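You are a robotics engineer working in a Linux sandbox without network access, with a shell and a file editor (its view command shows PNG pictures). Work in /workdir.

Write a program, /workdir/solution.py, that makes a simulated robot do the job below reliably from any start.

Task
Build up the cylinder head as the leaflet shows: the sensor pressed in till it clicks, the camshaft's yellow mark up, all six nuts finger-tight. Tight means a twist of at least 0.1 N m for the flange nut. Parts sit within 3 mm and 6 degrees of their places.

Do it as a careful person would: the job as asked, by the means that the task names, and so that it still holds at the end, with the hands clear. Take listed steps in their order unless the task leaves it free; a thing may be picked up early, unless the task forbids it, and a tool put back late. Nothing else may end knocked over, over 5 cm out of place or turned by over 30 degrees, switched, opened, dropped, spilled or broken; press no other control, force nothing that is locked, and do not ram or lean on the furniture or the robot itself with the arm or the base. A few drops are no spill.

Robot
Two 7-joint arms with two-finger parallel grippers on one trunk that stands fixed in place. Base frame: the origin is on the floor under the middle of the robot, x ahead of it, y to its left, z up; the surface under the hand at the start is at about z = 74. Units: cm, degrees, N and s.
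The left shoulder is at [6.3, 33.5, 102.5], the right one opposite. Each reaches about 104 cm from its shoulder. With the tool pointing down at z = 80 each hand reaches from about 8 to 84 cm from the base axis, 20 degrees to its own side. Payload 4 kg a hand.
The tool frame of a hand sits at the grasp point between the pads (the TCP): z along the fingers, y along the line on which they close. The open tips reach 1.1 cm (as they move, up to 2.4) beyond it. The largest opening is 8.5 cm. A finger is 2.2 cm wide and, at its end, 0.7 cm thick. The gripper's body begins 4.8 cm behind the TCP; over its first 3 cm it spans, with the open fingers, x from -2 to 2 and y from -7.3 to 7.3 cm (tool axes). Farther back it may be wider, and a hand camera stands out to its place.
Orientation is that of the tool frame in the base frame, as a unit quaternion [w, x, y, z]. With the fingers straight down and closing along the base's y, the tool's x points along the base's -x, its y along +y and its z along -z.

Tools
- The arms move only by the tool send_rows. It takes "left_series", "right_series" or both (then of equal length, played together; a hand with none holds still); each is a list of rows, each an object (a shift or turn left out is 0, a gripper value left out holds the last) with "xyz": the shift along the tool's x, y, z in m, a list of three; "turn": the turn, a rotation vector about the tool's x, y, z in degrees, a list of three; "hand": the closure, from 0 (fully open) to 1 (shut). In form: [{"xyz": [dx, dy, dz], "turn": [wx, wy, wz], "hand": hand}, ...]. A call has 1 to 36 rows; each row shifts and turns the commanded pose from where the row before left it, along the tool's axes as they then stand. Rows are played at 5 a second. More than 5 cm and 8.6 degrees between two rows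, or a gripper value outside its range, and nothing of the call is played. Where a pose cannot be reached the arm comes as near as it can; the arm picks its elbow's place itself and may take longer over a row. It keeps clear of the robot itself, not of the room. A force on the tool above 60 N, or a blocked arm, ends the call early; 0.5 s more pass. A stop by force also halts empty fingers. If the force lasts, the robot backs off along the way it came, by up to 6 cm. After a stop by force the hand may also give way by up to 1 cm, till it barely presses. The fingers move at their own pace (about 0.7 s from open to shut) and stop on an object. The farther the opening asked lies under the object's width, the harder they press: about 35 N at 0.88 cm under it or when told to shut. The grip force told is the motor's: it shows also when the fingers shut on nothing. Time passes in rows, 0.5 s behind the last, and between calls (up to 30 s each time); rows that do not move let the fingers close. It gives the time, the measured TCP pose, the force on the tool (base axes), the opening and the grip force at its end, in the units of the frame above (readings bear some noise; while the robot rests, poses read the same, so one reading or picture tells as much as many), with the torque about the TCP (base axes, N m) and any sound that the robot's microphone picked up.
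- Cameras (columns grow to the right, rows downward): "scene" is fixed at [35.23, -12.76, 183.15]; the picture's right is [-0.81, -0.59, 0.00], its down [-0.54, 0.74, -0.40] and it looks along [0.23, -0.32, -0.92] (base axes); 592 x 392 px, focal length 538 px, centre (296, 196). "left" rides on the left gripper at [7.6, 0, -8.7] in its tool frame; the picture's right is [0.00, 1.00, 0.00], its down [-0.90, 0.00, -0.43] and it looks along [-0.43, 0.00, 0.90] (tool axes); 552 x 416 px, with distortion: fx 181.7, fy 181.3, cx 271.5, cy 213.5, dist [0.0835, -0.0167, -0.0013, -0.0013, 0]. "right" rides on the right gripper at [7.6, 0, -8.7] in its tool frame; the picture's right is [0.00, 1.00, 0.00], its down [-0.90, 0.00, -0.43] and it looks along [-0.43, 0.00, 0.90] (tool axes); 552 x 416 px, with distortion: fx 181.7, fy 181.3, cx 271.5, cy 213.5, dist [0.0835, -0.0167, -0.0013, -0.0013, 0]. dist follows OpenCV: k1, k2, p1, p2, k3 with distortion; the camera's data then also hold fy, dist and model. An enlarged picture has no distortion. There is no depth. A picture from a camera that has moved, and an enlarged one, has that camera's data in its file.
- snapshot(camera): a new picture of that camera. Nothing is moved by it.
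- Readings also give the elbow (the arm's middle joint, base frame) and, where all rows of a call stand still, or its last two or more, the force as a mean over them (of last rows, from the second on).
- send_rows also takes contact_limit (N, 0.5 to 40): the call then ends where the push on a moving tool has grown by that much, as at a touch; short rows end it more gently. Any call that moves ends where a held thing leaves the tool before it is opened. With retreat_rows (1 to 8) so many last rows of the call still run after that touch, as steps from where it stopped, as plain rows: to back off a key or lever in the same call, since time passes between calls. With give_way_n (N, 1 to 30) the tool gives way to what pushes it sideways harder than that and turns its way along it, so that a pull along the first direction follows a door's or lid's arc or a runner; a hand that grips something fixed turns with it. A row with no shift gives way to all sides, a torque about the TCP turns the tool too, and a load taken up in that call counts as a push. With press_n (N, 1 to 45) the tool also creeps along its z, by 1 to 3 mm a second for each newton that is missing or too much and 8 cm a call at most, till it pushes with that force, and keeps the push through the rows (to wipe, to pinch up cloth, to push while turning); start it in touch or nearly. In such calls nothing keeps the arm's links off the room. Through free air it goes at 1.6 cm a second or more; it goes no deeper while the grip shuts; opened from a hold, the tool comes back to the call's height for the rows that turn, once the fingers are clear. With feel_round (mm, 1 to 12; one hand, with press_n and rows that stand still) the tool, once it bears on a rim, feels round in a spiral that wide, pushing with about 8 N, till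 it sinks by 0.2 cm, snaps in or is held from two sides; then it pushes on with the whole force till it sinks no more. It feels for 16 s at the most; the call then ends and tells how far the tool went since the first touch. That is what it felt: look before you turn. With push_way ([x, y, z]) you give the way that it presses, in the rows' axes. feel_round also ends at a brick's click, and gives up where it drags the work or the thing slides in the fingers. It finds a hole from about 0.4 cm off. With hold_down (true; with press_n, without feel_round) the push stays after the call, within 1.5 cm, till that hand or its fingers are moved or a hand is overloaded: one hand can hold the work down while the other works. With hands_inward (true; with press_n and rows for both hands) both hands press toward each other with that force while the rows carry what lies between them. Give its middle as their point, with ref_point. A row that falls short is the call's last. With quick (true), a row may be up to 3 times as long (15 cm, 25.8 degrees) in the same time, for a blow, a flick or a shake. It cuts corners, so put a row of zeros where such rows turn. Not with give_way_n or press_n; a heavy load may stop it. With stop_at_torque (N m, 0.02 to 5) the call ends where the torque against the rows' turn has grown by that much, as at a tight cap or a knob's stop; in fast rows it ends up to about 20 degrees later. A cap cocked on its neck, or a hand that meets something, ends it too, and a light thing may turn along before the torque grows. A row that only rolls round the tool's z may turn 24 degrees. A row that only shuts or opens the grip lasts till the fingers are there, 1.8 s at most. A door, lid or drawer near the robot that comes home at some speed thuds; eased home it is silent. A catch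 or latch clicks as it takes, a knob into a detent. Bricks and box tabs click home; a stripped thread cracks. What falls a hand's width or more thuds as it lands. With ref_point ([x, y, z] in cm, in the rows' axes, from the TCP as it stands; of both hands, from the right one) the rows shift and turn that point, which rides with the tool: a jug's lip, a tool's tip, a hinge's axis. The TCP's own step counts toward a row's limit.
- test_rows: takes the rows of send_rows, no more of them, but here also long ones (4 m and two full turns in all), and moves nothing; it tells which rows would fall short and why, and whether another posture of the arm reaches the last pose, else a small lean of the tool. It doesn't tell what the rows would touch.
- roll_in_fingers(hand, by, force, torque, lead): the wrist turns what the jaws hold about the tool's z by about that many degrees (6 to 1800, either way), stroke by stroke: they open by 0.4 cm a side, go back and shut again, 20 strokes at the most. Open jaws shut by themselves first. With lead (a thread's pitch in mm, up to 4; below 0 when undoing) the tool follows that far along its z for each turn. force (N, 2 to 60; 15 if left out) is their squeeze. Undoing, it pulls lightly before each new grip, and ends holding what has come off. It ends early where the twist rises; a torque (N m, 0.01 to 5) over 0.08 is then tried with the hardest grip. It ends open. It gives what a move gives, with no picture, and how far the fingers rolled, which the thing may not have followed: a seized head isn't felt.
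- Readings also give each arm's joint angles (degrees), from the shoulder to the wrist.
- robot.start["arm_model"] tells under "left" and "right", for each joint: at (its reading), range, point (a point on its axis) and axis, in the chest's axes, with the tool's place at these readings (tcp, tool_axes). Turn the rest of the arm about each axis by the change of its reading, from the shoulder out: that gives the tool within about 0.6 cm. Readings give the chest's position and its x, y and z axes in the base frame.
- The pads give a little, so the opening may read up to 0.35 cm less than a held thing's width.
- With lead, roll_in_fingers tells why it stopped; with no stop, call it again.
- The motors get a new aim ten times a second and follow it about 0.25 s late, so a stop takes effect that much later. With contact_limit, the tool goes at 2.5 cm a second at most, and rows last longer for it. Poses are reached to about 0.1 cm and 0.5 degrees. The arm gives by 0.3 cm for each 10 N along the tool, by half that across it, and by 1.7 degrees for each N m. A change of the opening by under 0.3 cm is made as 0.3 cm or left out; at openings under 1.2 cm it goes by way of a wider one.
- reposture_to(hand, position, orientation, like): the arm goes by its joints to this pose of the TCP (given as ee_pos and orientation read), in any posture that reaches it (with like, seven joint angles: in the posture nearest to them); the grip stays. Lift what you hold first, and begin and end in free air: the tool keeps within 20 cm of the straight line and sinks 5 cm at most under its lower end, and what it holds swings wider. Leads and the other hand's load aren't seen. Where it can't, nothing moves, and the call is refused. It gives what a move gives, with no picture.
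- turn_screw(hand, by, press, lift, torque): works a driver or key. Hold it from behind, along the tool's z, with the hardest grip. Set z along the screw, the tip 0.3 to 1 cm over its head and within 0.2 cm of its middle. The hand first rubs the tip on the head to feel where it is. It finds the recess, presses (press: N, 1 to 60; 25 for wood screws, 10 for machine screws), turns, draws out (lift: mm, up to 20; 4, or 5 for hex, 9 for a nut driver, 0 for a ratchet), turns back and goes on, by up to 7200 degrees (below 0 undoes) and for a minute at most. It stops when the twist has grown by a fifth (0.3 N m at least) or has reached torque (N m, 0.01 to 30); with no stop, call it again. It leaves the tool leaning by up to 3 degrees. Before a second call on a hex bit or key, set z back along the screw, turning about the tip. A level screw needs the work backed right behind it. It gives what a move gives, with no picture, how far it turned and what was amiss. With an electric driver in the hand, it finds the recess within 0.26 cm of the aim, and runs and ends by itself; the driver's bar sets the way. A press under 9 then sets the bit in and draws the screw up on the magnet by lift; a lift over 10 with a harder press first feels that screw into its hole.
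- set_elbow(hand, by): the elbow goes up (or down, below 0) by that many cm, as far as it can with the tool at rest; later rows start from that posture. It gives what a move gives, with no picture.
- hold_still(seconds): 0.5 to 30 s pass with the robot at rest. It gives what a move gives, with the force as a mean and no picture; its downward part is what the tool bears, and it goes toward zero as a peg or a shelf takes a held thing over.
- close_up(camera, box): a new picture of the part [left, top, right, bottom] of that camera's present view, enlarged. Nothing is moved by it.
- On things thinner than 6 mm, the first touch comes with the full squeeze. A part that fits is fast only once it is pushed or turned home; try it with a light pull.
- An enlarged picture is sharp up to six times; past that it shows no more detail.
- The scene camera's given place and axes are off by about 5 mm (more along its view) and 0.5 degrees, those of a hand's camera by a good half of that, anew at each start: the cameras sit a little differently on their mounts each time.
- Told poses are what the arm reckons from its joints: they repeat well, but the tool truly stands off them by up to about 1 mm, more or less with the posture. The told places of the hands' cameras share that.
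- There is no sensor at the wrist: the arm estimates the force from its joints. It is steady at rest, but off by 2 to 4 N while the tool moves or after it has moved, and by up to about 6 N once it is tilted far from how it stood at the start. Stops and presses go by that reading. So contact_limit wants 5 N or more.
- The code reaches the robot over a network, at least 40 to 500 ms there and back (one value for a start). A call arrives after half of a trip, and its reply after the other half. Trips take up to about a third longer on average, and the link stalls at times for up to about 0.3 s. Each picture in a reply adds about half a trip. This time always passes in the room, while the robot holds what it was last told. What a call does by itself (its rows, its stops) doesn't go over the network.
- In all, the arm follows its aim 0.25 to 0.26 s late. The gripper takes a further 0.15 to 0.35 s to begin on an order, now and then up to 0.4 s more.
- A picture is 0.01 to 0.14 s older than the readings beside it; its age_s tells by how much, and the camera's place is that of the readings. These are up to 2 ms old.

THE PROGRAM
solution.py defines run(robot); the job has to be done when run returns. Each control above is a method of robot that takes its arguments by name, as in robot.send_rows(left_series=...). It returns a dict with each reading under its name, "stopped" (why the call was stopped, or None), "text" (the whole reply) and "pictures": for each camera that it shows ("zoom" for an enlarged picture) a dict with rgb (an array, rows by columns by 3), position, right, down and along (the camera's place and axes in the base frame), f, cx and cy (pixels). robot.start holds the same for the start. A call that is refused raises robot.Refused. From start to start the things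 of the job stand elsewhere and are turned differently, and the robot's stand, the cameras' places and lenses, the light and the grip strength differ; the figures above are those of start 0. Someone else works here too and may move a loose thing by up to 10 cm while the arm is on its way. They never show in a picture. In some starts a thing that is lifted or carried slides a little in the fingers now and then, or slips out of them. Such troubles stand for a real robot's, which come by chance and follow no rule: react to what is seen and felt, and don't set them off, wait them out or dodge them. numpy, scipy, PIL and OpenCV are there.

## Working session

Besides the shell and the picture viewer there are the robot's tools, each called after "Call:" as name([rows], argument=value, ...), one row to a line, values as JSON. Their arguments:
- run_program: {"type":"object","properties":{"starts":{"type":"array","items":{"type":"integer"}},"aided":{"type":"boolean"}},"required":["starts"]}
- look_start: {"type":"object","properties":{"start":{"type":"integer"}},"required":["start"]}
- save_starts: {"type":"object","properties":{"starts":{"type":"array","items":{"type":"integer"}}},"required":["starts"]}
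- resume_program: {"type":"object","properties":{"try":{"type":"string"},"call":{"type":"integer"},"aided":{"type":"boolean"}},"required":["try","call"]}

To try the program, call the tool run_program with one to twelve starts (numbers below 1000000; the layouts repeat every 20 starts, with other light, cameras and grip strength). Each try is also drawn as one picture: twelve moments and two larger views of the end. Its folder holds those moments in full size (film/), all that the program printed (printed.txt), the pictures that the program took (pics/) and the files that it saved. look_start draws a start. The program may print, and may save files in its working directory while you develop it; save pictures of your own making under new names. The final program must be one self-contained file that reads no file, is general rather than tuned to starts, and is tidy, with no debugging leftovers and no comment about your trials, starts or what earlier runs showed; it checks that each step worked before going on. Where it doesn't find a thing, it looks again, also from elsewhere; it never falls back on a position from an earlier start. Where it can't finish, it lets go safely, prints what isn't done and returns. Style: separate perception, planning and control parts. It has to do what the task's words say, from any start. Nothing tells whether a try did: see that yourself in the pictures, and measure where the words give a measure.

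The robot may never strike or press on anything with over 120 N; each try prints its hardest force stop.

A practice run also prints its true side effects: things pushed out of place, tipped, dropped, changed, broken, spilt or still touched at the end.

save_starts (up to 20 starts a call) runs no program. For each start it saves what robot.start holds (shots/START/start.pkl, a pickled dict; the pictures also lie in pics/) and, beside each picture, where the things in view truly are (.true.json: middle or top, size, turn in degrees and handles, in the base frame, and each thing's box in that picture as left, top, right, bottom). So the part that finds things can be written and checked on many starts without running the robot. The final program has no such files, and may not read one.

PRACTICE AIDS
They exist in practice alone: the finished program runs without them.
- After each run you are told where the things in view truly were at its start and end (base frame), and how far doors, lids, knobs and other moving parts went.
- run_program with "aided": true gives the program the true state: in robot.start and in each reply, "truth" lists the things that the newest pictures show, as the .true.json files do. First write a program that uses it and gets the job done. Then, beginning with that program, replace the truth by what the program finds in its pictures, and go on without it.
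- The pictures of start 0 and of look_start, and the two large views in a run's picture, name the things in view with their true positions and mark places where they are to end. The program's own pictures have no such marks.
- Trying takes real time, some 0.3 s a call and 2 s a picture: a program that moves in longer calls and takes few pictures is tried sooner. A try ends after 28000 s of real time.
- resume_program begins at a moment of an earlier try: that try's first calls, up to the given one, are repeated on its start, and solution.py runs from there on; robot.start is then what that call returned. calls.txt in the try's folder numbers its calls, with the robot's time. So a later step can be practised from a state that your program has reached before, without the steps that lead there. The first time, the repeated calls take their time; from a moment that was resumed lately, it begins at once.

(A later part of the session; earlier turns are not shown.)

```bash
cd /workdir && cat src/20_pictures.py
```

```text
# ======================================================================================
# Perception: pictures, colours and edges
# ======================================================================================

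# For each material some typical looks: their share, then the mean and the spread of
# log(red / green), log(green / blue) and log(brightness), each less that of the bare bench.
LOOKS = {
    "bench": [(0.80, 0.01, 0.01, -0.03, 0.04, 0.03, 0.13),
              (0.15, -0.08, -0.03, 0.16, 0.04, 0.03, 0.14),
              (0.05, -0.04, -0.03, -0.44, 0.06, 0.04, 0.22)],
    "wood": [(0.43, -0.31, 0.18, 0.59, 0.04, 0.04, 0.14),
             (0.38, -0.23, 0.25, 0.19, 0.04, 0.05, 0.25),
             (0.18, -0.10, 0.29, -0.46, 0.06, 0.11, 0.26)],
    "plate": [(0.72, -0.71, -0.34, -0.18, 0.08, 0.04, 0.32),
              (0.28, -0.49, -0.22, -0.18, 0.12, 0.06, 0.60)],
    "alloy": [(0.74, -0.49, -0.14, 0.66, 0.04, 0.03, 0.27),
              (0.17, -0.41, -0.11, -0.12, 0.08, 0.05, 0.32),
              (0.08, -0.21, -0.01, -0.53, 0.09, 0.09, 0.48)],
    "steel": [(0.54, -0.46, -0.15, 0.58, 0.06, 0.04, 0.32),
              (0.31, -0.15, -0.06, -0.24, 0.08, 0.04, 0.19),
              (0.15, 0.06, 0.02, -0.64, 0.07, 0.04, 0.21)],
    "dark": [(0.43, -0.50, -0.21, -0.11, 0.05, 0.04, 0.38),
             (0.41, -0.39, -0.15, -0.83, 0.09, 0.04, 0.37),
             (0.16, -0.15, -0.08, -1.15, 0.11, 0.07, 0.39)],
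    "brass": [(0.44, -0.29, 0.76, 0.03, 0.06, 0.46, 0.29),
              (0.32, -0.15, 0.63, -0.60, 0.09, 0.30, 0.40),
              (0.24, -0.41, 0.26, 0.61, 0.06, 0.16, 0.27)],
    "blue": [(0.53, -0.97, -0.75, -0.19, 0.08, 0.04, 0.20),
             (0.47, -0.73, -0.63, -0.10, 0.12, 0.07, 0.37)],
    "paper": [(0.84, -0.49, -0.11, 0.82, 0.03, 0.03, 0.19),
              (0.16, -0.40, -0.12, -0.10, 0.26, 0.13, 0.30)],
}
BENCH, WOOD, PLATE, ALLOY, STEEL, DARK, BRASS, BLUE, PAPER, UNKNOWN = range(len(MATERIALS) + 1)
ANY_LOOK = -1.4             # the log density of a colour about which nothing is known
EDGE_BINS = 8
BEVEL = 0.02                # how far off its place an edge may appear


class View:
    """A picture without distortion, with the camera's pose and what stands in its way."""

    def __init__(self, picture, pose, screen=None):
        self.rgb, self.pose, self.screen = picture["rgb"], pose, screen
        self.focal = picture["f"]
        self.centre = np.array([picture["cx"], picture["cy"]]) - 0.5
        self.size = np.array(self.rgb.shape[1::-1])

    @property
    def eye(self):
        return self.pose[:3, 3]

    def project(self, points):
        local = carry(inverse(self.pose), points)
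        return local[..., :2] / np.maximum(local[..., 2:], 0.5) * self.focal + self.centre

    def rays(self, pixels):
        flat = (np.asarray(pixels, float) - self.centre) / self.focal
        return np.concatenate([flat, np.ones_like(flat[..., :1])], -1) @ self.pose[:3, :3].T

    def at_height(self, pixels, height):
        rays = self.rays(pixels)
        return self.eye + rays * (height - self.eye[2]) / np.minimum(rays[..., 2:], -0.05)

    def scale(self, point):
        """Pixels for each cm at that point."""
        return self.focal / max(carry(inverse(self.pose), point)[2], 0.5)

    def scale_at_height(self, height):
        return self.scale(self.at_height(self.size / 2, height))

    def holds(self, pixels, border=4):
        return np.all((pixels > border) & (pixels < self.size - 1 - border), -1)

    def paint(self, canvas, body, origin=(0, 0), zoom=1.0, value=None):
        """Draws the body's prisms, the far ones first, each with its material's number."""
        pixels = np.clip((self.project(body.corners) - origin + 0.5) * zoom - 0.5, -5000, 5000)
        pixels = np.int32(pixels * 16)
        for index in np.argsort(-np.linalg.norm(body.corners.mean(1) - self.eye, axis=1)):
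            cv2.fillConvexPoly(canvas, cv2.convexHull(pixels[index]),
                               int(body.materials[index] if value is None else value), cv2.LINE_8, 4)
        return canvas

    def mask(self, body, grow=0):
        mask = self.paint(np.zeros(self.size[::-1], np.uint8), body, value=1)
        return cv2.dilate(mask, disc(grow)) > 0

    @cached_property
    def blocked(self):
        return self.mask(self.screen, 6) if self.screen else np.zeros(self.size[::-1], bool)

    @cached_property
    def looks(self):
        """The log density of each pixel's colour under each material, and last under none."""
        logs = np.log(cv2.GaussianBlur(np.float32(self.rgb), (0, 0), 0.7) + 6)
        red, green, blue = cv2.split(logs)
        channels = np.array([red - green, green - blue, (red + green + blue) / 3])
        hue, warmth, light = some = channels[:, ::4, ::4]
        reddish = (hue > 0.35) & (hue > warmth + 0.18)
        bench = np.median(some[:, reddish], 1) if reddish.mean() > 0.03 else (0.55, 0.22, np.median(light) - 0.4)
        channels -= np.float32(bench)[:, None, None]
        layers = []
        for material in MATERIALS:
            density = np.full(red.shape, 0.03 * np.exp(ANY_LOOK), np.float32)
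            for share, *look in LOOKS[material]:
                misfit = sum(((value - mean) / spread) ** 2 for value, mean, spread
                             in zip(channels, look[:3], look[3:]))
                density += np.exp(-np.minimum(misfit, 40) / 2) * float(share / 15.75 / np.prod(look[3:]))
            layers.append(np.log(density))
        return np.array([*layers, np.full(red.shape, ANY_LOOK, np.float32)])

    @cached_property
    def smooth(self):
        return cv2.GaussianBlur(np.sqrt(np.float32(self.rgb)), (0, 0), 0.8)

    @cached_property
    def slopes(self):
        """The gradient of the colour that changes most, and the weakest that counts as an edge."""
        dx, dy = (cv2.Sobel(self.smooth, cv2.CV_32F, *order, scale=1 / 8) for order in ((1, 0), (0, 1)))
        strongest = np.argmax(dx ** 2 + dy ** 2, 2)[..., None]
        dx, dy = (np.take_along_axis(d, strongest, 2)[..., 0] for d in (dx, dy))
        return dx, dy, max(0.07, 3.2 * np.percentile(np.hypot(dx, dy), 30))

    @cached_property
    def edge_distances(self):
        """For each direction of an edge, how far the nearest such edge is from each pixel."""
        dx, dy, least = self.slopes
        edges = cv2.Canny(np.int16(dx * 1000), np.int16(dy * 1000), 800 * least, 1300 * least,
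                          L2gradient=True) > 0
        rows, columns = np.nonzero(edges)
        bins = np.arctan2(dy[edges], dx[edges]) / np.pi * EDGE_BINS
        elsewhere = np.ones((EDGE_BINS, *edges.shape), np.uint8)
        elsewhere[:, rows, columns] = np.abs(wrapped(bins - np.arange(EDGE_BINS)[:, None], EDGE_BINS)) > 1.15
        return np.array([cv2.distanceTransform(layer, cv2.DIST_L2, 3) for layer in elsewhere])

    def edge_distance(self, columns, rows, normals):
        bins = np.int32(np.round(np.arctan2(normals[:, 1], normals[:, 0]) / np.pi * EDGE_BINS)) % EDGE_BINS
        width, height = np.int32(self.size)
        columns, rows = np.int32(columns + 0.5).clip(0, width - 1), np.int32(rows + 0.5).clip(0, height - 1)
        return self.edge_distances.take((bins * height + rows) * width + columns)

    def nearest_edges(self, pixels, normals, reach):
        """How far along each normal the best edge lies, and how much it can be trusted."""
        steps = np.arange(-reach - 2, reach + 3)
        across = pixels[:, None] + steps[:, None] * normals[:, None]
        tangents = normals[:, None, ::-1] * [1, -1]
        profile = sum(cv2.remap(self.smooth, np.float32(across + side * tangents), None, cv2.INTER_LINEAR)
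                      for side in (-1.2, 0, 1.2)) / 3
        slope = np.linalg.norm(profile[:, 2:] - profile[:, :-2], axis=2) / 2
        before, middle, after = slope[:, :-2], slope[:, 1:-1], slope[:, 2:]
        peaks = (middle >= before) & (middle > after) & (middle > self.slopes[2])
        merit = peaks * np.sqrt(middle) * np.exp(-(steps[2:-2] / reach) ** 2)
        best = np.arange(len(pixels)), merit.argmax(1)
        bend = np.minimum(before[best] - 2 * middle[best] + after[best], -1e-6)
        return (steps[2:-2][best[1]] + (before[best] - after[best]) / bend / 2,
                peaks[best] * np.minimum(middle[best] / 0.4, 1))


@dataclass
class Fit:
    pose: np.ndarray
    support: float = 0.0    # the share of the visible outline that lies on edges
    samples: int = 0


def outline_in(view, outline):
    """Where the outline's samples are, in space and in the picture, and their normals there."""
    points, tangents = outline[:, :3], outline[:, 3:6]
    points = points + outline[:, 6:7] * unit(np.cross(tangents, points - view.eye))
    pixels = view.project(points)
    return points, pixels, unit(view.project(points + 0.01 * tangents) - pixels)[:, ::-1] * [1, -1]


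def visible_outline(view, body, screens):
    """Which samples of the placed body's outline the view shows."""
    points, pixels, _ = outline_in(view, body.outline)
    back = unit(view.eye - points)
    shown = view.holds(pixels) & (np.abs(np.sum(back * body.outline[:, 3:6], 1)) < 0.97)
    for other, shrink in ((body, 0.02), *((screen, 0.0) for screen in screens if screen)):
        if not shown.any():
            break
        corners = view.project(other.corners)
        other = other.only(np.all((corners.max(1) > pixels[shown].min(0))
                                  & (corners.min(1) < pixels[shown].max(0)), 1))
        if len(other.planes):
            enter, leave = other.crossings(points[shown], back[shown], shrink)
            shown[shown] = ~np.any(leave > np.maximum(enter, 0.05 + body.outline[shown, 7:]), 1)
    return shown


def fit_edges(view, body, pose, frame, spread, screen=None, coarse=True):
    """Moves the body so that its outline falls on the picture's edges.

    It is free to shift along and to turn about the frame's axes by about the six spreads. As its
    edges are bevelled, it may also look a little smaller or larger than it is.
    """
    centre = body.outline[:, :3].mean(0)
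    spread = np.r_[spread, BEVEL / np.linalg.norm(body.outline[:, :3].std(0))]
    step, chance = np.zeros(7), np.random.default_rng(0)

    def posed():
        return frame @ nudge((step * spread)[:6]) @ inverse(frame) @ pose

    def linearised(shown):
        outline, middle = body.at(posed()).outline[shown], carry(posed(), centre)
        outline[:, :3] += step[6] * spread[6] * (outline[:, :3] - middle)
        outline[:, 6] *= 1 + step[6] * spread[6]
        points, pixels, normals = outline_in(view, outline)
        axes = frame[:3, :3].T
        motions = [*axes, *(np.radians(np.cross(axis, points - frame[:3, 3])) for axis in axes), points - middle]
        flow = np.stack([view.project(points + 0.01 * motion) - pixels for motion in motions], -1)
        return pixels, normals, flow * 100 * spread

    for stage in ("coarse", "coarse", 3, 2, 2)[0 if coarse else 2:]:
        if stage != 2:
            shown = visible_outline(view, body.at(posed()), (view.screen, screen))
            if shown.sum() < 15:
                return Fit(pose)
            scale = view.scale(carry(posed(), body.outline[shown, :3].mean(0)))
        pixels, normals, flow = linearised(shown)
        if stage == "coarse":
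            some = chance.permutation(len(pixels))[:250]
            step[:6] += best_guess(view, pixels[some], normals[some], flow[some, :, :6], step[:6], chance)
            continue
        offsets, trust = view.nearest_edges(pixels, normals, stage + int(scale / 50))
        rates, change = np.einsum("ni,nik->nk", normals, flow), np.zeros(7)
        for _ in range(6):
            weights = trust / (1 + ((rates @ change - offsets) / (0.3 * stage + scale / 200)) ** 2) ** 2
            change = np.linalg.solve(rates.T @ (rates * weights[:, None]) + np.eye(7),
                                     rates.T @ (weights * offsets) - step)
        step += change
    pixels, normals, _ = linearised(shown)
    near = view.edge_distance(*pixels.T, normals) <= max(1.0, 0.035 * scale)
    return Fit(posed(), near.mean(), len(near))


def best_guess(view, pixels, normals, flow, step, chance):
    """The change, among random ones that narrow round by round, that best meets the edges."""
    mean, root = np.zeros(6), np.eye(6)
    for _ in range(7):
        guesses = mean + chance.standard_normal((300, 6)) @ root.T
        guesses[0] = mean
        slack = max(1.0, 0.4 * np.sqrt(np.mean((flow @ root) ** 2) * 6))
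        distance = view.edge_distance(
            *(np.float32(pixels[:, axis] + guesses @ flow[:, axis].T) for axis in (0, 1)), normals)
        merit = np.mean(1 / (1 + (distance / slack) ** 2), 1) - 0.002 * np.sum((step + guesses) ** 2, 1)
        best = guesses[np.argsort(-merit)[:24]]
        mean, root = best.mean(0), np.linalg.cholesky(0.8 * np.cov(best.T) + 0.15 * root @ root.T)
    return best[0]


def gains_over(view, background):
    """How much better each material explains each pixel than the background that is expected.

    The last layer tells how far the background fails to explain it. Where nothing is
    expected, all layers are zero.
    """
    expected = np.full(background.shape, -np.inf, np.float32)
    for material in (BENCH, WOOD, PLATE):
        near = cv2.dilate(np.uint8(background == material), disc(2)) > 0
        np.maximum(expected, view.looks[material], out=expected, where=near)
    gains = np.clip(view.looks - np.maximum(expected, ANY_LOOK), -3, 3)
    gains[UNKNOWN] = np.clip(ANY_LOOK - expected, 0, 3)
    gains[STEEL] = np.maximum(gains[STEEL], -0.3)                   # it mirrors the background
    gains[WOOD] = np.maximum(gains[WOOD], gains[UNKNOWN] - 3)       # other things may lie on it
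    return gains * (background != UNKNOWN)


def match_colours(view, gains, body, poses, reach, detail=30):
    """Slides the body, in each of the poses, over the picture by up to reach cm.

    It gives the best place of each as (score, pose), the best first. The score counts the
    colour gain inside the body, less what is unexplained just round it, in cm2.
    """
    middle = carry(poses[0], body.points).mean(0)
    scale, centre = view.scale(middle), view.project(middle)
    half = max(np.abs(view.project(carry(pose, body.points)) - centre).max() for pose in poses)
    zoom = min(1.0, detail / 2 / half)
    inner, slide = int(half * zoom) + 4, int(np.ceil(reach * scale * zoom))
    origin = centre + 0.5 - (inner + 0.5) / zoom
    layers = [*np.unique(body.materials), UNKNOWN]
    corner, finer = centre - (inner + slide + 0.25) / zoom, 2 * (2 * (inner + slide) + 1)
    window = np.array([cv2.resize(
        cv2.warpAffine(gains[layer], np.c_[np.eye(2) / zoom / 2, corner], (finer, finer),
                       flags=cv2.INTER_LINEAR | cv2.WARP_INVERSE_MAP),
        None, fx=0.5, fy=0.5, interpolation=cv2.INTER_AREA) for layer in layers])
    templates = []
    for pose in poses:
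        labels = view.paint(np.full((2 * inner + 1,) * 2, UNKNOWN, np.uint8), body.at(pose), origin, zoom)
        template = np.float32(labels == np.array(layers)[:, None, None])
        template[-1] = -0.5 * (cv2.erode(template[-1], disc(1)) - cv2.erode(template[-1], disc(3)))
        templates.append(template)
    shape = (fft.next_fast_len(finer // 2, True),) * 2
    spectra = fft.rfft2(window, shape) * fft.rfft2(templates, shape).conj()
    found = []
    for pose, scores in zip(poses, fft.irfft2(spectra.sum(1), shape)[:, :2 * slide + 1, :2 * slide + 1]):
        _, score, _, place = cv2.minMaxLoc(scores)
        offset = view.at_height(centre + (np.array(place) - slide) / zoom, middle[2]) - middle
        found.append((score / (scale * zoom) ** 2, moved(pose, offset)))
    return sorted(found, key=lambda match: -match[0])


def blobs(mask, least):
    """The pixels (column, row) of each patch of the mask with at least that many, largest first."""
    count, labels, stats, _ = cv2.connectedComponentsWithStats(np.uint8(mask))
    order = sorted(range(1, count), key=lambda index: -stats[index, cv2.CC_STAT_AREA])
    return [np.argwhere(labels == index)[:, ::-1] for index in order
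            if stats[index, cv2.CC_STAT_AREA] >= least]


def true_mount(picture, mount):
    """The camera's pose on the tool, from a picture of the open fingers; None if they are not made out."""
    marks, view, fit = gripper_marks(), View(picture, mount), Fit(np.eye(4))
    for ahead in (0, -0.6, 0.6, -1.2, 1.2):
        pose = shift(*ahead * mount[:3, 2])
        for size in (1.0, 0.5, 0.3):
            trial = fit_edges(view, marks, pose, mount, size * np.array([0.3, 0.3, 0.3, 0.5, 0.5, 0.5]))
            pose, fit = trial.pose, max(fit, trial, key=lambda fit: fit.support)
    return inverse(fit.pose) @ mount if fit.support > 0.7 else None
```

```bash
cd /workdir && cat src/25_scene.py src/27_checks.py
```

```text
# ======================================================================================
# Perception: the things on the bench
# ======================================================================================

BENCH_HEIGHT = 74.0
LEAST_SUPPORT = 0.38
TIPPINGS = np.array([turn(Y, pitch) @ turn(X, roll) for pitch in range(-20, 21, 2) for roll in range(-20, 21, 2)])


def camera_pose(picture):
    axes = np.array([picture["right"], picture["down"], picture["along"]]).T
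    return pose_of(Rotation.from_matrix(axes).as_matrix(), picture["position"])


def swivelled(kind, pose, yaws):
    """The pose, turned by each yaw about the upright through the thing's middle."""
    middle = shift(*carry(pose, kind.middle))
    return [middle @ turn(Z, yaw) @ inverse(middle) @ pose for yaw in yaws]


def distinct(matches, count, apart=(3, 40)):
    """The best matches whose poses differ by more than that distance or angle."""
    kept = []
    for match in sorted(matches, key=lambda match: -match[0]):
        if len(kept) < count and all(np.any(np.array(gap_between(match[1], other[1])) > apart) for other in kept):
            kept.append(match)
    return kept


def bench_points(view, level):
    """The points of the bench's top that the view shows bare."""
    bare = view.looks[BENCH] > np.delete(view.looks, [BENCH, STEEL], 0).max(0)
    patches = blobs(cv2.morphologyEx(np.uint8(bare), cv2.MORPH_OPEN, disc(3)), 1500)
    pixels = np.vstack([np.zeros((0, 2)), *(patch[::3] for patch in patches)])
    return view.at_height(pixels[view.rays(pixels)[:, 2] < -0.2], level)


def inside(outline, point):
    """How far the point lies inside a convex outline on the bench."""
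    return cv2.pointPolygonTest(outline, (float(point[0]), float(point[1])), True)


def find_large(view, kind, spots, yaws, fits_in):
    """Finds a large thing that stands near one of the spots, turned by one of yaws(spot)."""
    gains = gains_over(view, np.where(view.blocked, UNKNOWN, BENCH))
    matches = [match_colours(view, gains, kind.body, [moved(turn(Z, yaw), spot) for yaw in yaws(spot)], 9)[0]
               for spot in spots]
    things = [Thing(kind, np.eye(4), 0.0)]
    for _, pose in distinct([match for match in matches if fits_in(match[1])], 6, (4, 15)):
        for _ in range(2):
            _, pose = match_colours(view, gains, kind.body, swivelled(kind, pose, range(-8, 9, 2)), 3, 80)[0]
        fit = fit_edges(view, kind.body, pose, pose, (0.7, 0.7, 0.4, 0.1, 0.1, 2))
        things.append(Thing(kind, fit.pose, fit.support))
    return max(things, key=lambda thing: thing.support)


def find_head(view):
    """The head, which stands on the bench and faces the robot; None where it is not seen."""
    points = bench_points(view, BENCH_HEIGHT)
    points = points[np.hypot(*points[:, :2].T) < 125]
    if len(points) < 100:
        return None
    bench = cv2.convexHull(np.float32(points[:, :2]))
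    spots = [np.array([x, y, BENCH_HEIGHT]) for x in range(0, 106, 13) for y in range(-91, 92, 13)
             if inside(bench, (x, y)) > 0 and np.hypot(x, y) < 105]
    head = find_large(view, HEAD, spots, lambda spot: heading(spot) - 90 + np.arange(-72, 73, 12),
                      lambda pose: inside(bench, pose[:3, 3]) > 5)
    return head if head.support > 0.5 else None


def find_leaflet(view, head):
    """The leaflet, which stands behind the head and faces it; None where it is not seen."""
    spots = carry(head.pose, [(x, y, 0) for x in range(-26, 27, 13) for y in (22, 35)])
    leaflet = find_large(view, LEAFLET, spots, lambda spot: heading(head.pose[:3, 0]) + np.arange(-30, 31, 10),
                         lambda pose: True)
    return leaflet if leaflet.support > 0.5 else None


def is_tipped(pose):
    return np.abs(pose[2, :3]).max() < np.cos(np.radians(1.5))


def stands_out(view, gains, thing):
    """Whether the thing's silhouette differs from the background; of a standing adjuster, its top."""
    body = thing.body
    if thing.kind is ADJUSTER and thing.pose[2, 2] > 0.9:
        body = body.only([-2, -1])
    region = view.mask(body)
    judged = region & gains.any(0)
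    return judged.sum() > 0.35 * region.sum() and np.mean(gains[UNKNOWN, judged] > 1) > 0.6


def marked_roll(view, pose):
    """The camshaft's pose, rolled so that its mark falls where the view shows yellow and its cams on edges."""
    red, green, blue = cv2.split(np.float32(view.rgb) + 6)
    yellow = np.float32((green > 2.1 * blue) & (green > 0.65 * red))
    yellow = cv2.GaussianBlur(yellow, (0, 0), 0.3 * view.scale(pose[:3, 3]))
    mark = CAMSHAFT.body.only(CAMSHAFT.body.materials == BRASS)
    rolled = [pose @ turn(X, roll) for roll in sorted(range(-180, 180, 4), key=abs)]
    matches = distinct([(yellow[view.mask(mark.at(pose))].sum(), pose) for pose in rolled], 2, (3, 50))
    fits = [fit_edges(view, CAMSHAFT.body, pose, pose, (0.1, 0.1, 0.1, 5, 0.3, 0.3), coarse=False)
            for score, pose in matches if score >= 0.5 * matches[0][0]]
    return max(fits, key=lambda fit: fit.support).pose


class Scene:
    """What is known of the bench: the fixtures, the loose parts and those that are fitted."""

    def __init__(self, head):
        self.head, self.fixtures = head, [head]
        self.loose, self.fitted, self.clutter = [], [], []
        self.flat = Relief(head.pose @ shift(-80, -40), 0.1, np.full((900, 1650), self.level, np.float32))
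        self.bare = Relief(self.flat.frame, 1.0, np.zeros((90, 165), np.uint8))
        self.bench = np.float32(carry(head.pose, lifted(rectangle(both(20), both(10)), 0, 2))[:, :2])
        self.lay_ground()

    @property
    def level(self):
        return self.head.pose[2, 3]

    def lay_ground(self):
        """Maps the tops of all that stays in place. Beyond the bench's sides and back it puts walls."""
        ground = self.flat.raised_by(*(thing.body for thing in self.fixtures))
        self.footing = ground.widened(-0.2)
        corners = np.int32(ground.cells(lifted(self.bench, self.level, 2)))
        free = cv2.fillConvexPoly(np.zeros(ground.heights.shape, np.uint8), corners, 1)
        free[:int(ground.cells(carry(self.head.pose, -7 * Y))[1]), corners[:, 0].min():corners[:, 0].max()] = 1
        self.ground = ground.raised_by(*self.clutter)
        np.maximum(self.ground.heights, self.level + 14, out=self.ground.heights, where=free == 0)

    def things(self, but=None):
        return [thing for thing in (*self.fixtures, *self.fitted, *self.loose) if thing is not but]

    def screen(self, but=None):
        return join(*(thing.body for thing in self.things(but)))

    def one(self, kind):
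        return next((thing for thing in self.things() if thing.kind is kind), None)

    def inland(self, points):
        """How far each point lies inside the bench's known outline."""
        sides = unit(np.roll(self.bench, -1, 0) - self.bench)[:, ::-1] * [-1, 1]
        return (points[..., :2] @ sides.T - np.sum(sides * self.bench, 1)).min(-1)

    def note_bench(self, view):
        """Adds what the view shows bare to what is known of the bench's top."""
        seen, cells = self.bare.heights, np.int32(np.round(self.bare.cells(bench_points(view, self.level))))
        cells = cells[np.all((cells >= 0) & (cells < seen.shape[::-1]), 1)]
        seen[cells[:, 1], cells[:, 0]] = 1
        for whole in blobs(cv2.morphologyEx(seen, cv2.MORPH_CLOSE, disc(2)), 100)[:1]:
            self.bench = cv2.convexHull(np.float32(np.vstack([self.bare.points(whole)[:, :2], self.bench])))[:, 0]

    def gains(self, view):
        """The colour gains over the flat tops of the bench and of the known things."""
        rows, columns = np.mgrid[2:view.size[1]:4, 2:view.size[0]:4]
        on_bench = self.inland(view.at_height(np.dstack([columns, rows]), self.level)) > 0.3
        background = cv2.resize(np.uint8(np.where(on_bench, BENCH, UNKNOWN)), tuple(view.size),
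                                interpolation=cv2.INTER_NEAREST)
        view.paint(background, self.screen())
        plain = np.uint8(np.isin(background, (BENCH, WOOD, PLATE)) & ~view.blocked)
        background[cv2.erode(plain, disc(1 + 0.08 * view.scale_at_height(self.level))) == 0] = UNKNOWN
        return gains_over(view, background)

    def resting_poses(self, view, kind, pose):
        """The poses near that one, seen at the same place, in which the thing may rest."""
        def along_ray(pose, rise):
            middle = carry(pose, kind.middle)
            return moved(pose, view.at_height(view.project(middle), middle[2] + rise) - middle)

        def dropped(pose, tippings):
            for _ in range(3):
                middle = shift(*carry(pose, kind.middle))
                tipped = middle @ tippings @ inverse(middle) @ pose
                gaps = self.footing.clearance(tipped, kind.skin)
                best = np.argmax(gaps - 0.3 * np.sqrt(1 - np.minimum(tippings[:, 2, 2], 1)))
                if abs(gaps[best]) < 0.1:
                    return [along_ray(tipped[best], -gaps[best])]
                pose = along_ray(pose, -gaps[best])
            return []

        lowest = carry(pose, kind.skin)[:, 2].min()
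        on_bench = along_ray(pose, self.level - lowest)
        if kind in WOODEN_KINDS:
            return [on_bench]
        poses = [resting for start in (on_bench, along_ray(on_bench, PLATE_TOP), pose)
                 for tippings in (np.eye(4)[None], TIPPINGS)[kind is CAMSHAFT:] for resting in dropped(start, tippings)]
        return [pose for _, pose in distinct([(-index, pose) for index, pose in enumerate(poses)], 3, (0.3, 3))]

    def settle(self, view, kind, pose, leeway, screen, coarse=True):
        """Fits the thing to the view's edges; a tipped thing is free to tip further."""
        frame = moved(turn(Z, heading(pose[:3, 0])), carry(pose, kind.middle))
        tipping = (0.15, 3, 3) if is_tipped(pose) else (0.05, 0.2, 0.2)
        if kind is CAMSHAFT:
            rough = fit_edges(view, kind.body, pose, frame, (2 * leeway, leeway, 0.15, 0.01, 1, 1), screen, coarse)
            pose, tipping, coarse = marked_roll(view, rough.pose), (0.15, 5, 1), False
            frame = moved(frame, carry(pose, kind.middle) - frame[:3, 3])
        fit = fit_edges(view, kind.body, pose, frame, (leeway, leeway, *tipping, leeway * 30 / kind.radius), screen, coarse)
        return Thing(kind, fit.pose, fit.support)

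    def recognise(self, view, gains, kinds, patch):
        """The thing of one of these kinds that best explains a patch of the picture, or None."""
        screen = join(*(thing.body for thing in self.fixtures))
        ray = unit(view.rays(patch[len(patch) // 2]))
        enter, leave = screen.crossings([view.eye], [ray])
        level = max([self.level, *(view.eye[2] + ray[2] * enter[leave > enter])]) if kinds[0].radius < 4 else self.level
        spot = view.at_height(patch.mean(0), level + 0.8) - 0.8 * Z
        size = np.linalg.norm(patch - patch.mean(0), axis=1).max() / view.scale(spot)
        matches = []
        for kind in [kind for kind in kinds if kind.radius < 4 * size]:
            reach = abs(size - kind.radius) + 0.15 * kind.radius + 0.5
            for rest, like in kind.rests:
                poses = [kind.laid(rest, yaw, spot) for yaw in range(0, 360 // like, 15 if kind.radius < 5 else 6)]
                found = match_colours(view, gains, kind.body, poses, reach, 22 + 2 * kind.radius)
                matches += [(*match, kind) for match in distinct(found, 2)]
        matches.sort(key=lambda match: -match[0])
        best = 0.0, None
        for score, pose, kind in matches[:5]:
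            if score < max(0.7 * matches[0][0], 0.25 * kind.radius ** 2):
                continue
            _, pose = match_colours(view, gains, kind.body, swivelled(kind, pose, range(-6, 7, 3)), 0.5, 70)[0]
            for resting in self.resting_poses(view, kind, pose):
                thing = self.settle(view, kind, resting, 0.12 + 0.015 * kind.radius, screen)
                merit = (thing.support + 0.7 * score / matches[0][0]
                         - 0.03 * is_tipped(resting) - 0.2 * (resting[2, 2] < -0.5))
                if merit > best[0] and thing.support > LEAST_SUPPORT and stands_out(view, gains, thing):
                    best = merit, thing
        return best[1]

    def shows(self, view, thing):
        """Whether the view shows enough of the thing to judge by."""
        points = thing.skin[np.linspace(0, len(thing.kind.skin) - 1, 60, dtype=int)]
        points = points[view.holds(view.project(points))]
        column, row = np.int32(view.project(points)).T
        points = points[~view.blocked[row, column]]
        if len(points) < {CAMSHAFT: 58, **dict.fromkeys(WOODEN_KINDS, 40)}.get(thing.kind, 52):
            return False
        enter, leave = self.head.body.crossings(points, unit(view.eye - points), 0.1)
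        return np.sum(~np.any(leave > np.maximum(enter, 0), 1)) > 35

    def observe(self, view, kinds, beliefs, afresh=None):
        """Brings the beliefs about things of these kinds in line with the view."""
        doubted = []
        for thing in [thing for thing in beliefs if thing.kind in kinds and self.shows(view, thing)]:
            again = self.settle(view, thing.kind, thing.pose, 0.1, self.screen(but=thing), False)
            if again.support > max(0.6, thing.support - 0.1) and thing is not afresh:
                thing.pose, thing.support = again.pose, again.support
            else:
                beliefs.remove(thing)
                doubted.append(thing)
        gains, scale = self.gains(view), view.scale_at_height(self.level)
        odd = np.uint8(gains[WOOD if kinds is WOODEN_KINDS else UNKNOWN] > 1.2)
        odd = cv2.morphologyEx(odd, cv2.MORPH_CLOSE, disc(1))
        regions = [view.mask(thing.body) & gains.any(0) for thing in doubted]
        doubted = [thing for thing, region in zip(doubted, regions) if odd[region].sum() >= 0.15 * region.sum()]
        while True:
            wanted = [kind for kind in kinds if kind in SMALL_KINDS or not self.one(kind)]
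            solid = cv2.morphologyEx(odd, cv2.MORPH_OPEN, disc(0.3 * scale))
            patches = wanted and blobs(solid, 0.5 * (scale * min(kind.radius for kind in wanted) ** 0.7) ** 2)
            if not patches:
                break
            thing = self.recognise(view, gains, wanted, patches[0])
            covered = thing and view.mask(thing.body, 0.2 * scale)
            if thing and np.any(solid[covered]) and self.shows(view, thing):
                beliefs.append(thing)
                gains[:, covered], odd[covered] = 0, 0
                doubted = [other for other in doubted if (
                    np.linalg.norm(other.middle - thing.middle) > 1.5 if thing.kind in SMALL_KINDS
                    else other.kind is not thing.kind)]
            else:
                odd[patches[0][:, 1], patches[0][:, 0]] = 0
        beliefs += doubted

    def unexplained(self, view, thickness):
        """The patches of the view, at least so thick, that nothing known explains, as points on the bench."""
        odd = np.uint8(self.gains(view)[UNKNOWN] > 1.2)
        odd = cv2.morphologyEx(odd, cv2.MORPH_OPEN, disc(thickness / 2 * view.scale_at_height(self.level)))
        return [view.at_height(patch, self.level) for patch in blobs(odd, 12)]

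    def note_clutter(self, view):
        """Takes every bulky thing that is not known for a tall obstacle."""
        for patch in self.unexplained(view, 4.5):
            corners = cv2.boxPoints(cv2.minAreaRect(np.float32(patch[:, :2])))
            self.clutter.append(prism("dark", corners, self.level, self.level + 24))

    def relief(self):
        """The tops of everything, in coarse cells."""
        return self.ground.raised_by(*(thing.body for thing in (*self.fitted, *self.loose))).coarser(4)

    def relief_around(self, kind, pose):
        """In fine cells, the tops that fingers have to mind at a part in that pose."""
        middle = carry(pose, kind.middle)
        others = [thing.body for thing in (*self.fitted, *self.loose) if thing.kind is not kind
                  or (kind is not CAMSHAFT and np.linalg.norm(thing.middle - middle) > 0.8)]
        return self.ground.around(middle, 16).raised_by(*others).hollowed(kind.body.at(pose))


# ======================================================================================
# Perception: the head from close by, and the parts in the hand and in their seats
# ======================================================================================

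def head_near(view, scene, point, leeway, screen=None):
    """The head's pose as the view shows it near that point."""
    frame = pose_of(scene.head.pose[:3, :3], point)
    screens = [thing.body for thing in (*scene.fitted, *scene.loose)] + ([screen] if screen else [])
    fit = fit_edges(view, HEAD.body, scene.head.pose, frame, (leeway, leeway, 0.02, 0.02, 0.02, 2 * leeway),
                    join(*screens) if screens else None, leeway > 0.1)
    return fit if fit.support > 0.45 else Fit(scene.head.pose)


def lying_pose(view, scene, thing):
    """Fits a loose part anew, from close by. It gives None where it is no longer there."""
    frame = shift(*thing.middle)
    fit = fit_edges(view, thing.kind.body, thing.pose, frame,
                    (0.12, 0.12, 0.005, 0.05, 0.05, 4 / thing.kind.radius), scene.screen(but=thing))
    if fit.samples < 30:
        return thing.pose
    return fit.pose if fit.support > LEAST_SUPPORT else None


def held_pose(view, tool, load):
    """Fits the part between the pads, and tells whether it has slid along them or swivelled on them."""
    contact = tool @ shift(z=1.6) @ turn(Y, angle_about(Y, Z, -tool[2, :3]))
    swivel, roll = 8 / max(1.0, load.kind.radius / 3), 5 if load.kind is CAMSHAFT else 0.7
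    steady, free = (fit_edges(view, load.kind.body, tool @ load.pose, contact, spread) for spread in (
        (0.06, 0.04, 0.02, 0.7, 0.15 * load.kind.radius, 0.7), (0.25, 0.04, 0.4, roll, swivel, roll)))
    fit = free if free.support > steady.support + 0.1 else steady
    held = Thing(load.kind, inverse(tool) @ fit.pose, fit.support)
    return held, fit is free or np.linalg.norm(held.middle - load.middle) > 0.16 + 0.06 * load.kind.radius


def seated_pose(view, scene, thing):
    """Fits a part that has been put into its seat: first as if it sat well, then more freely."""
    head = head_near(view, scene, thing.middle, 0.1).pose @ inverse(scene.head.pose)
    pose = marked_roll(view, head @ thing.pose) if thing.kind is CAMSHAFT else head @ thing.pose
    swing, spin = 2 / thing.kind.radius, 8 if thing.kind is NUT else 2 / thing.kind.radius
    tight = np.array([0.04, 0.04, 0.15, 2 if thing.kind is CAMSHAFT else swing, swing, spin])
    well, loosely = (fit_edges(view, thing.kind.body, pose, pose @ shift(*thing.kind.middle), spread,
                               scene.screen(but=thing)) for spread in (tight, np.maximum(tight, [0.4, 0.4, 0.6, *[8 * swing] * 3])))
    fit = loosely if loosely.support > well.support + 0.12 else well
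    return Thing(thing.kind, inverse(head) @ fit.pose, fit.support)
```

```bash
cd /workdir && cat src/30_reach.py src/33_holds.py
```

```text
# ======================================================================================
# Planning: what the arms can reach
# ======================================================================================

class Reach:
    """An arm's posture for a pose of its tool, with the elbow straight above the shoulder's line."""

    MOST_BEND = 114
    SWIVEL = np.radians(25)     # how far the elbow may truly stand to either side

    def __init__(self, start, side):
        chest = pose_of(np.array(start["chest axes"]).T, start["chest position"])
        model = start["arm_model"][side]
        joints, tcp = carry(chest, model["point"]), carry(chest, model["tcp"])
        self.sign = -np.sign(model["axis"][0][2])
        self.shoulder = np.array([*joints[0, :2], joints[1, 2]])
        self.upper, self.lower, self.tool = (
            np.linalg.norm(a - b) for a, b in ((joints[1], joints[3]), (joints[3], joints[5]), (joints[5], tcp)))
        self.longest = self.upper + self.lower - 0.5

    def wrist(self, poses):
        return poses[..., :3, 3] - self.tool * poses[..., :3, 2]

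    def posture(self, poses):
        """The wrist's distance, the forearm's direction, the wrist's bend in the arm's plane and
        at worst, and the twist of the last joint."""
        wrist, fingers_way = self.wrist(poses), poses[..., :3, 2]
        distance = np.linalg.norm(wrist - self.shoulder, axis=-1)
        out = unit(wrist - self.shoulder)
        hinge = unit(np.cross(Z, out))
        along = np.clip((self.upper ** 2 - self.lower ** 2 + distance ** 2) / (2 * distance),
                        -self.upper, self.upper)[..., None]
        elbow = self.shoulder + along * out + np.sqrt(self.upper ** 2 - along ** 2) * np.cross(out, hinge)
        forearm = unit(wrist - elbow)
        below = np.cross(hinge, forearm)
        dip = np.arctan2(np.sum(fingers_way * below, -1), np.sum(fingers_way * forearm, -1))
        raised = np.maximum(np.radians(20) - dip, 0)[..., None]
        bend_axis = np.cross(np.cos(raised) * forearm - np.sin(raised) * below, fingers_way)
        twist = np.arctan2(-np.sum(bend_axis * poses[..., :3, 0], -1), -np.sum(bend_axis * poses[..., :3, 1], -1))
        sideways = np.tan(self.SWIVEL) * np.linalg.norm(np.cross(forearm, out), axis=-1, keepdims=True) * hinge
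        bend = np.maximum(*(angle_between(forearm + side, fingers_way) for side in both(sideways)))
        return distance, forearm, np.degrees(dip), bend, np.degrees(twist)

    def twist(self, pose):
        return self.posture(pose)[4]

    def strain(self, poses):
        """How awkward each pose is for the arm; infinite where it is out of reach."""
        distance, _, dip, bend, twist = self.posture(poses)
        strain = (np.maximum(distance - self.longest + 2, 0) / 4 + (twist / 170) ** 4
                  + np.maximum(25 - dip, 0) / 30 + np.maximum(bend - self.MOST_BEND + 8, 0) / 16)
        fine = (distance < self.longest) & (distance > 28) & (dip > 0) & (bend < self.MOST_BEND) & (np.abs(twist) < 148)
        return np.where(fine, strain, np.inf)

    def leaned_in(self, pose):
        """The pose, leaned about its TCP as little as brings it within reach."""
        for _ in range(40):
            distance, forearm, _, bend, _ = self.posture(pose)
            excess = max(np.degrees((distance - self.longest) / self.tool), (bend - self.MOST_BEND) / 2)
            if excess < 0:
                break
            lean = turn(np.cross(pose[:3, 2], forearm), min(excess + 0.05, 5))
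            pose = pose_of(lean[:3, :3] @ pose[:3, :3], pose[:3, 3])
        return pose

    def swing(self, start, goal, start_twist, count=32):
        """Poses on the straight line from start to goal that keep the last joint in its range."""
        axis = np.cross(start[:3, 2], goal[:3, 2])
        lean, goal_twist = angle_between(start[:3, 2], goal[:3, 2]), self.twist(goal)
        start_twist += wrapped(self.twist(start) - start_twist)
        poses = []
        for part in np.linspace(0, 1, count + 1):
            pose = pose_of(turn(axis, lean * part)[:3, :3] @ start[:3, :3],
                           start[:3, 3] + part * (goal[:3, 3] - start[:3, 3]))
            pose = pose @ turn(Z, start_twist + part * (goal_twist - start_twist) - self.twist(pose))
            poses.append(pose)
        return np.array(poses)

    def parking(self):
        side = np.sign(self.shoulder[1])
        return pointing_down(self.shoulder + [14, 28 * side, 9], 63 * side)

    def viewpoint(self, target, height):
        """A pose from which the camera sees the target, from as nearly above as the arm reaches."""
        out = unit((target - self.shoulder) * [1, 1, 0])
        for back in np.arange(0, 80, 2.0):
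            lean = 12 + np.degrees(np.arctan2(back, height)) / 2 + min(back, 12)
            tool = pointing_down((0, 0, 0), heading(out)) @ turn(Y, lean)
            pose = moved(tool, target + height * Z - back * out - carry(tool, CAMERA_MOUNT[:3, 3]))
            if np.linalg.norm(self.wrist(pose) - self.shoulder) < self.longest - 1:
                break
        return pose, back


# ======================================================================================
# Planning: holds, and the transfers that bring a part to its seat
# ======================================================================================

HOVER = 4.0                 # from how high the tool comes straight down
MOST_LEAN, MOST_TILT = 62, 35
GOOD_GAP, LEAST_GAP = 0.2, 0.04     # between the fingers and what lies under them
REGRASP_COST = 2.0
DEPTHS = np.array([0.45, 0.65, 0.9, 1.2, 1.6, 2.0, 2.5])
LEANS = np.union1d(np.arange(0, 360, 15), np.add.outer(range(0, 360, 90), (7.5, 82.5)))
HAND = join(PALM, WRIST)
HAND_SKIN = HAND.skin(2.0)
GRIPPER_SKIN = join(HAND, fingers(0), fingers(4), fingers(FULL_OPENING)).skin(2.0)


@dataclass(eq=False)
class Seat:
    """A place for a part. It may be let go as much as `drop` above it."""
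    kind: Kind
    pose: np.ndarray
    drop: float = 0.0
    entry: float = 0.0      # how far above the seat the part first meets what guides it
    thing: Thing = None     # the part that sits in it
    fast: bool = False      # whether that part has been pressed or screwed home


@dataclass
class Holds:
    """The ways to hold a kind of part: the tool's poses in its frame, the widths and the costs."""
    tools: np.ndarray
    widths: np.ndarray
    costs: np.ndarray


@dataclass
class Transfer:
    side: str
    thing: Thing
    seat: Seat
    pick: np.ndarray        # the tool's pose where it takes the part
    goal: np.ndarray        # the part's pose where it is let go
    width: float
    cost: float


@lru_cache
def finger_rooms(opening, wider):
    """Ever more room for the fingers on their way from an opening to a wider one.

    Each step is (points that cover a part of them, the margin beside these, the cost of no more room).
    """
    bodies = [fingers(each) for each in np.minimum(np.linspace(opening, opening + wider, 2 + int(wider)), FULL_OPENING)]
    is_tip = np.arange(12) % 6 < 2
    tips, links = join(*(body.only(is_tip) for body in bodies)), join(bodies[0].only(~is_tip), bodies[-1].only(~is_tip))
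    corners, tips, links = np.unique(tips.points, axis=0), tips.skin(0.6), links.skin(1.1)
    return ((corners, 0.1, np.inf), (tips, 0.1, np.inf), (links, 0.6, 2.5), (tips, 0.3, 0.8), (tips, 0.7, 0.25),
            (np.vstack([corners, links[::2]]), 1.2, 0.0))


def pinch_holds(kind, pinch, lean):
    """The holds on one pair of faces at one lean, as (tool pose in the part's frame, width, cost)."""
    frame = pinch.frame @ turn(Y, lean)
    grid = np.meshgrid(*(np.linspace(-half, half, 1 + int(half / 0.04)) for half in pinch.half))
    face = carry(turn(Y, -lean), np.c_[grid[0].ravel(), np.zeros(grid[0].size), grid[1].ravel()])[:, ::2]
    skin, middle = carry(inverse(frame), kind.skin), carry(inverse(frame), kind.middle)[::2]
    proud = skin[np.abs(skin[:, 1]) > pinch.width / 2 + 0.05]
    downs = np.array([-(rest @ turn(Z, spin) @ frame)[2, :3] for rest, _ in kind.rests for spin in (0, 180)[:kind.turns]])
    downs = downs[(downs[:, 2] > 0.45) & (np.abs(downs[:, 1]) < 0.01)]
    sparse, tip = skin[::1 + len(skin) // 80], fingertip(pinch.width)
    for slide in np.arange(-2.0, 2.1, 0.5):
        beside = np.abs(face[:, 0] - slide) < PAD_HALF_WIDTH - 0.05
        if beside.sum() < 3:
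            continue
        deepest = proud[np.abs(proud[:, 0] - slide) < PAD_HALF_WIDTH + 0.1, 2].min(initial=np.inf) - 0.1
        grazing = ((skin @ downs.T).max(0) - 0.09 - slide * downs[:, 0] - PAD_HALF_WIDTH * np.abs(downs[:, 0])) / downs[:, 2]
        for depth in np.union1d(face[beside, 1].min() + DEPTHS, grazing.round(2)):
            touch = face[beside & (face[:, 1] < depth - 0.05) & (face[:, 1] > depth - PAD_LENGTH)]
            if depth > deepest or len(touch) < 3:
                continue
            inset = np.minimum(PAD_HALF_WIDTH - np.abs(touch[:, 0] - slide), depth - touch[:, 1]).max()
            spread, lever = np.sqrt(12 * touch.var(0).sum()), np.linalg.norm(touch.mean(0) - middle)
            tool = shift(slide, 0, depth - tip)
            if inset < 0.3 or spread < 0.25 or HAND.contains(carry(inverse(tool), sparse), 0.6).any():
                continue
            yield (frame @ tool, round(pinch.width, 1),
                   0.5 / spread + 0.3 / inset + 0.04 * kind.radius * lever + 0.1 * abs(slide) + 0.1 * pinch.width)


def shaft_holds(width=1.9):
    """The holds on the camshaft. The pads only just fit between two cams, which then keep it from swivelling."""
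    for x, depth, lean, spin in product(both(5.25), (0.8, 1.2), (-2.5, 0, 2.5), np.arange(0, 360, 7.5)):
        tool = shift(x) @ turn(X, spin) @ turn(Y, lean) @ shift(z=depth - fingertip(width))
        yield tool, width, 0.3 * abs(x - CAMSHAFT.middle[0]) + 0.8 / depth + 0.6 * abs(lean)


@lru_cache
def holds_on(kind):
    """All holds on a kind of part, in pairs: the second of each has the camera on the other side."""
    found = shaft_holds() if kind is CAMSHAFT else (
        hold for pinch in kind.pinches for lean in LEANS[LEANS < pinch.sweep] for hold in pinch_holds(kind, pinch, lean))
    pairs = [(tool @ flip, width, cost) for tool, width, cost in found for flip in (UPRIGHT, turn(Z, 180))]
    return Holds(*map(np.array, zip(*pairs)))


def way_in(tools):
    """The direction from which the fingers slide over a part: from above, as far as the pads allow."""
    across = tools[..., :3, 1]
    return unit(Z - across * across[..., 2:])


def raised(poses, offsets):
    poses = poses.copy()
    poses[..., :3, 3] += offsets
    return poses


def cramping(relief, tools, rooms, drop):
    """For each tool pose the cost of the fingers' tight room, and how far it must be raised."""
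    costs, rises = np.full(len(tools), np.inf), np.zeros(len(tools))
    tilted, backed = np.abs(tools[:, 2, 1]) > 0.05, raised(tools, 2 * way_in(tools))
    alive, gaps = np.arange(len(tools)), np.full(len(tools), GOOD_GAP)
    for skin, margin, cost in rooms:
        tops, aside = relief.widened(margin), tilted[alive]
        gaps = np.minimum(gaps, tops.clearance(tools[alive], skin))
        gaps[aside] = np.minimum(gaps[aside], tops.clearance(backed[alive[aside]], skin))
        alive, gaps = alive[gaps + drop > LEAST_GAP], gaps[gaps + drop > LEAST_GAP]
        rise = np.minimum(GOOD_GAP - gaps, drop)
        total = cost + rise + 2 * (GOOD_GAP - gaps - rise)
        better = total < costs[alive]
        costs[alive[better]], rises[alive[better]] = total[better], rise[better]
    return costs, rises


class Planner:
    """Chooses how to take a part and where to put it, for the scene as it is now."""

    def __init__(self, scene, reaches, failures):
        self.scene, self.reaches, self.failures = scene, reaches, failures
        self.relief = scene.relief()
        self.accesses = {}

    def rate(self, tools, widths, place):
        """For each arm the costs of tool poses at a place, and the poses, raised as far as they must be."""
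        lean = np.degrees(np.arccos(np.clip(-tools[..., 2, 2], -1, 1)))
        tilt = np.degrees(np.arcsin(np.minimum(np.abs(tools[..., 2, 1]), 1)))
        costs = 0.6 * (lean / 45) ** 2 + 0.3 * (tilt / 15) ** 2
        fine = (lean < MOST_LEAN) & (tilt < MOST_TILT)
        strains = np.full((len(self.reaches), *fine.shape), np.inf)
        for strain, reach in zip(strains, self.reaches.values()):
            strain[fine] = np.maximum(reach.strain(tools[fine]), reach.strain(raised(tools[fine], 1.5 * Z)))
        fine = np.isfinite(strains).any(0)
        drop = getattr(place, "drop", 0.0)
        fine[fine] = self.relief.widened(0.8).clearance(tools[fine], HAND_SKIN) > 0.5 - drop
        near, rises = self.scene.relief_around(place.kind, place.pose), np.zeros(fine.shape)
        for width in np.unique(widths):
            some = fine & (widths == width)
            alike = np.c_[tools[some][:, :3, 2:].reshape(-1, 6), np.abs(tools[some][:, :3, 1])].round(3)
            _, first, index = np.unique(alike, axis=0, return_index=True, return_inverse=True)
            cramp, rise = cramping(near, tools[some][first], finger_rooms(width, place.kind.play), drop)
            costs[some], rises[some] = costs[some] + cramp[index.ravel()], rise[index.ravel()]
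        for failed in self.failures:
            costs += ((np.linalg.norm(tools[..., :3, 3] - failed[:3, 3], axis=-1) < 0.6)
                      & (np.einsum("...ij,ij->...", tools[..., :3, :3], failed[:3, :3]) > 2.85))
        return dict(zip(self.reaches, np.where(fine, costs, np.inf) + strains)), raised(tools, rises[..., None] * Z)

    def ways_at(self, place, holds):
        """For each arm and each hold on a part in a place: the least cost, with the tool's pose."""
        likes = np.array([place.pose @ turn(Z, angle) for angle in np.arange(0, 360, 360 / place.kind.turns)])
        costs, tools = self.rate(likes[:, None] @ holds.tools, holds.widths, place)
        best = {side: (cost.argmin(0), np.arange(len(holds.costs))) for side, cost in costs.items()}
        return {side: (costs[side][index], tools[index]) for side, index in best.items()}

    def access(self, place):
        if place not in self.accesses:
            self.accesses[place] = self.ways_at(place, holds_on(place.kind))
        return self.accesses[place]

    def transfer(self, thing, seat, usual):
        """The cheapest way to bring the thing into the seat with one hold; `usual` is the arm at hand."""
        holds, options = holds_on(thing.kind), []
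        for side in self.reaches:
            (taking, picks), (putting, places) = self.access(thing)[side], self.access(seat)[side]
            total = holds.costs + taking + putting + 0.4 * (side != usual)
            best = total.argmin()
            goal = places[best] @ inverse(picks[best]) @ thing.pose
            options.append(Transfer(side, thing, seat, picks[best], goal, holds.widths[best], total[best]))
        return min(options, key=lambda option: option.cost)

    def free_spots(self, kind, count=6):
        """Flat and roomy places, near the head and the robot, where a part may be set down."""
        heights = self.relief.heights
        points = self.relief.points(np.indices(heights.shape)[::-1].reshape(2, -1).T).reshape(*heights.shape, 3)
        points[..., 2] = heights
        flat = cv2.morphologyEx(heights, cv2.MORPH_GRADIENT, disc(1)) < 0.05
        flat &= (heights < self.scene.level + 1) & (self.scene.inland(points) > 1)
        room = cv2.distanceTransform(np.uint8(flat), cv2.DIST_L2, 5) * self.relief.cell - kind.radius
        far = np.min([np.linalg.norm((points - reach.shoulder)[..., :2], axis=-1) for reach in self.reaches.values()], 0)
        merit = (np.minimum(room, 4) - 0.2 * np.maximum(far - 62, 0)
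                 - 0.05 * np.linalg.norm(points - self.scene.head.middle, axis=-1))
        merit[room < 0.6] = -np.inf
        for _ in range(count):
            best = np.unravel_index(merit.argmax(), merit.shape)
            if np.isfinite(merit[best]):
                yield points[best]
                merit[np.linalg.norm(points - points[best], axis=-1) < 10] = -np.inf

    def stops(self, kind, rests):
        """Places where a part may be set down, to be taken anew."""
        if kind is CAMSHAFT:
            saddles = [Seat(kind, self.scene.head.pose @ shift(z=CAM_AXIS) @ turn(X, roll), entry=4.5)
                       for roll in (-30, -22.5, -15, -7.5, 7.5, 15, 22.5, 30)]
            return saddles + [Seat(kind, rest.pose @ shift(z=REST_AXIS) @ turn(Z, yaw) @ turn(X, roll), entry=2.0)
                              for rest in self.scene.fixtures if rest.kind is REST
                              for yaw in (0, 180) for roll in range(0, 360, 15)]
        return [Seat(kind, kind.laid(rest, yaw, spot), 0.6 * (kind.turns < ANY_TURN)) for spot in self.free_spots(kind)
                for rest, like in rests for yaw in range(0, 360 // like, 30)]

    def onward_costs(self, seats, stops):
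        """For each stop, the cost of all the transfers that lead from there to a seat."""
        costs = np.array([[self.access(place)[side][0] for side in self.reaches] for place in (*seats, *stops)])
        onward = np.r_[np.zeros(len(seats)), np.full(len(stops), np.inf)]
        for _ in range(8):
            putting = holds_on(seats[0].kind).costs + (costs + onward[:, None, None]).min(0)
            onward[len(seats):] = REGRASP_COST + (costs[len(seats):] + putting).min((1, 2))
        return onward[len(seats):]

    def next_transfer(self, things, seats, usual):
        """The transfer that best begins to bring one of the things into one of the seats, or None."""
        kind = seats[0].kind
        best = min((self.transfer(thing, seat, usual) for thing in things for seat in seats), key=lambda way: way.cost)
        for rests, good_enough in ((kind.rests[:1], 5.5), (kind.rests, 9.0)):
            if best.cost < good_enough:
                break
            stops = self.stops(kind, rests)
            for stop, onward in zip(stops, self.onward_costs(seats, stops)):
                for thing in things:
                    way = self.transfer(thing, stop, usual)
                    way.cost += onward
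                    best = min(best, way, key=lambda way: way.cost)
        return best if np.isfinite(best.cost) else None

    def resting_place(self, side, load, width, seats):
        """The first of the seats, or else the best stop, for a part that is held as it is: (seat, goal)."""
        held = Holds(inverse(load.pose)[None], np.array([round(width, 1)]), np.zeros(1))
        for places in (seats, *(self.stops(load.kind, rests) for rests in (load.kind.rests[:1], load.kind.rests))):
            ways = [(*self.ways_at(place, held)[side], place) for place in places]
            for cost, tool, place in sorted(ways, key=lambda way: way[0][0])[:1]:
                if np.isfinite(cost[0]):
                    return place, tool[0] @ load.pose
        return None

    def upright_tool(self, thing, depth, width, yaws):
        """The arm and the tool's pose that best bring the fingertips, straight from above, so far up the thing."""
        point, options = carry(thing.pose, depth * Z), []
        for side, reach in self.reaches.items():
            tools = np.array([reach.leaned_in(pointing_down(point + (fingertip(width) + HOVER) * Z, yaw)) for yaw in yaws])
            tools[:, :3, 3] = point - fingertip(width) * tools[:, :3, 2]
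            costs = self.rate(tools, width, thing)[0][side] + angle_between(tools[:, :3, 2], -Z)
            options.append((costs.min(), side, tools[costs.argmin()]))
        cost, side, tool = min(options, key=lambda option: option[0])
        return (side, tool) if np.isfinite(cost) else None

    def widest_opening(self, transfer):
        """How far the fingers may stand open as they come down on the part."""
        kind = transfer.thing.kind
        near = self.scene.relief_around(kind, transfer.thing.pose)
        for play in (kind.play + 1.3, kind.play + 0.6):
            if cramping(near, transfer.pick[None], finger_rooms(transfer.width, play), 0)[0][0] < 1.5:
                return min(transfer.width + play, FULL_OPENING)
        return transfer.width + kind.play
```

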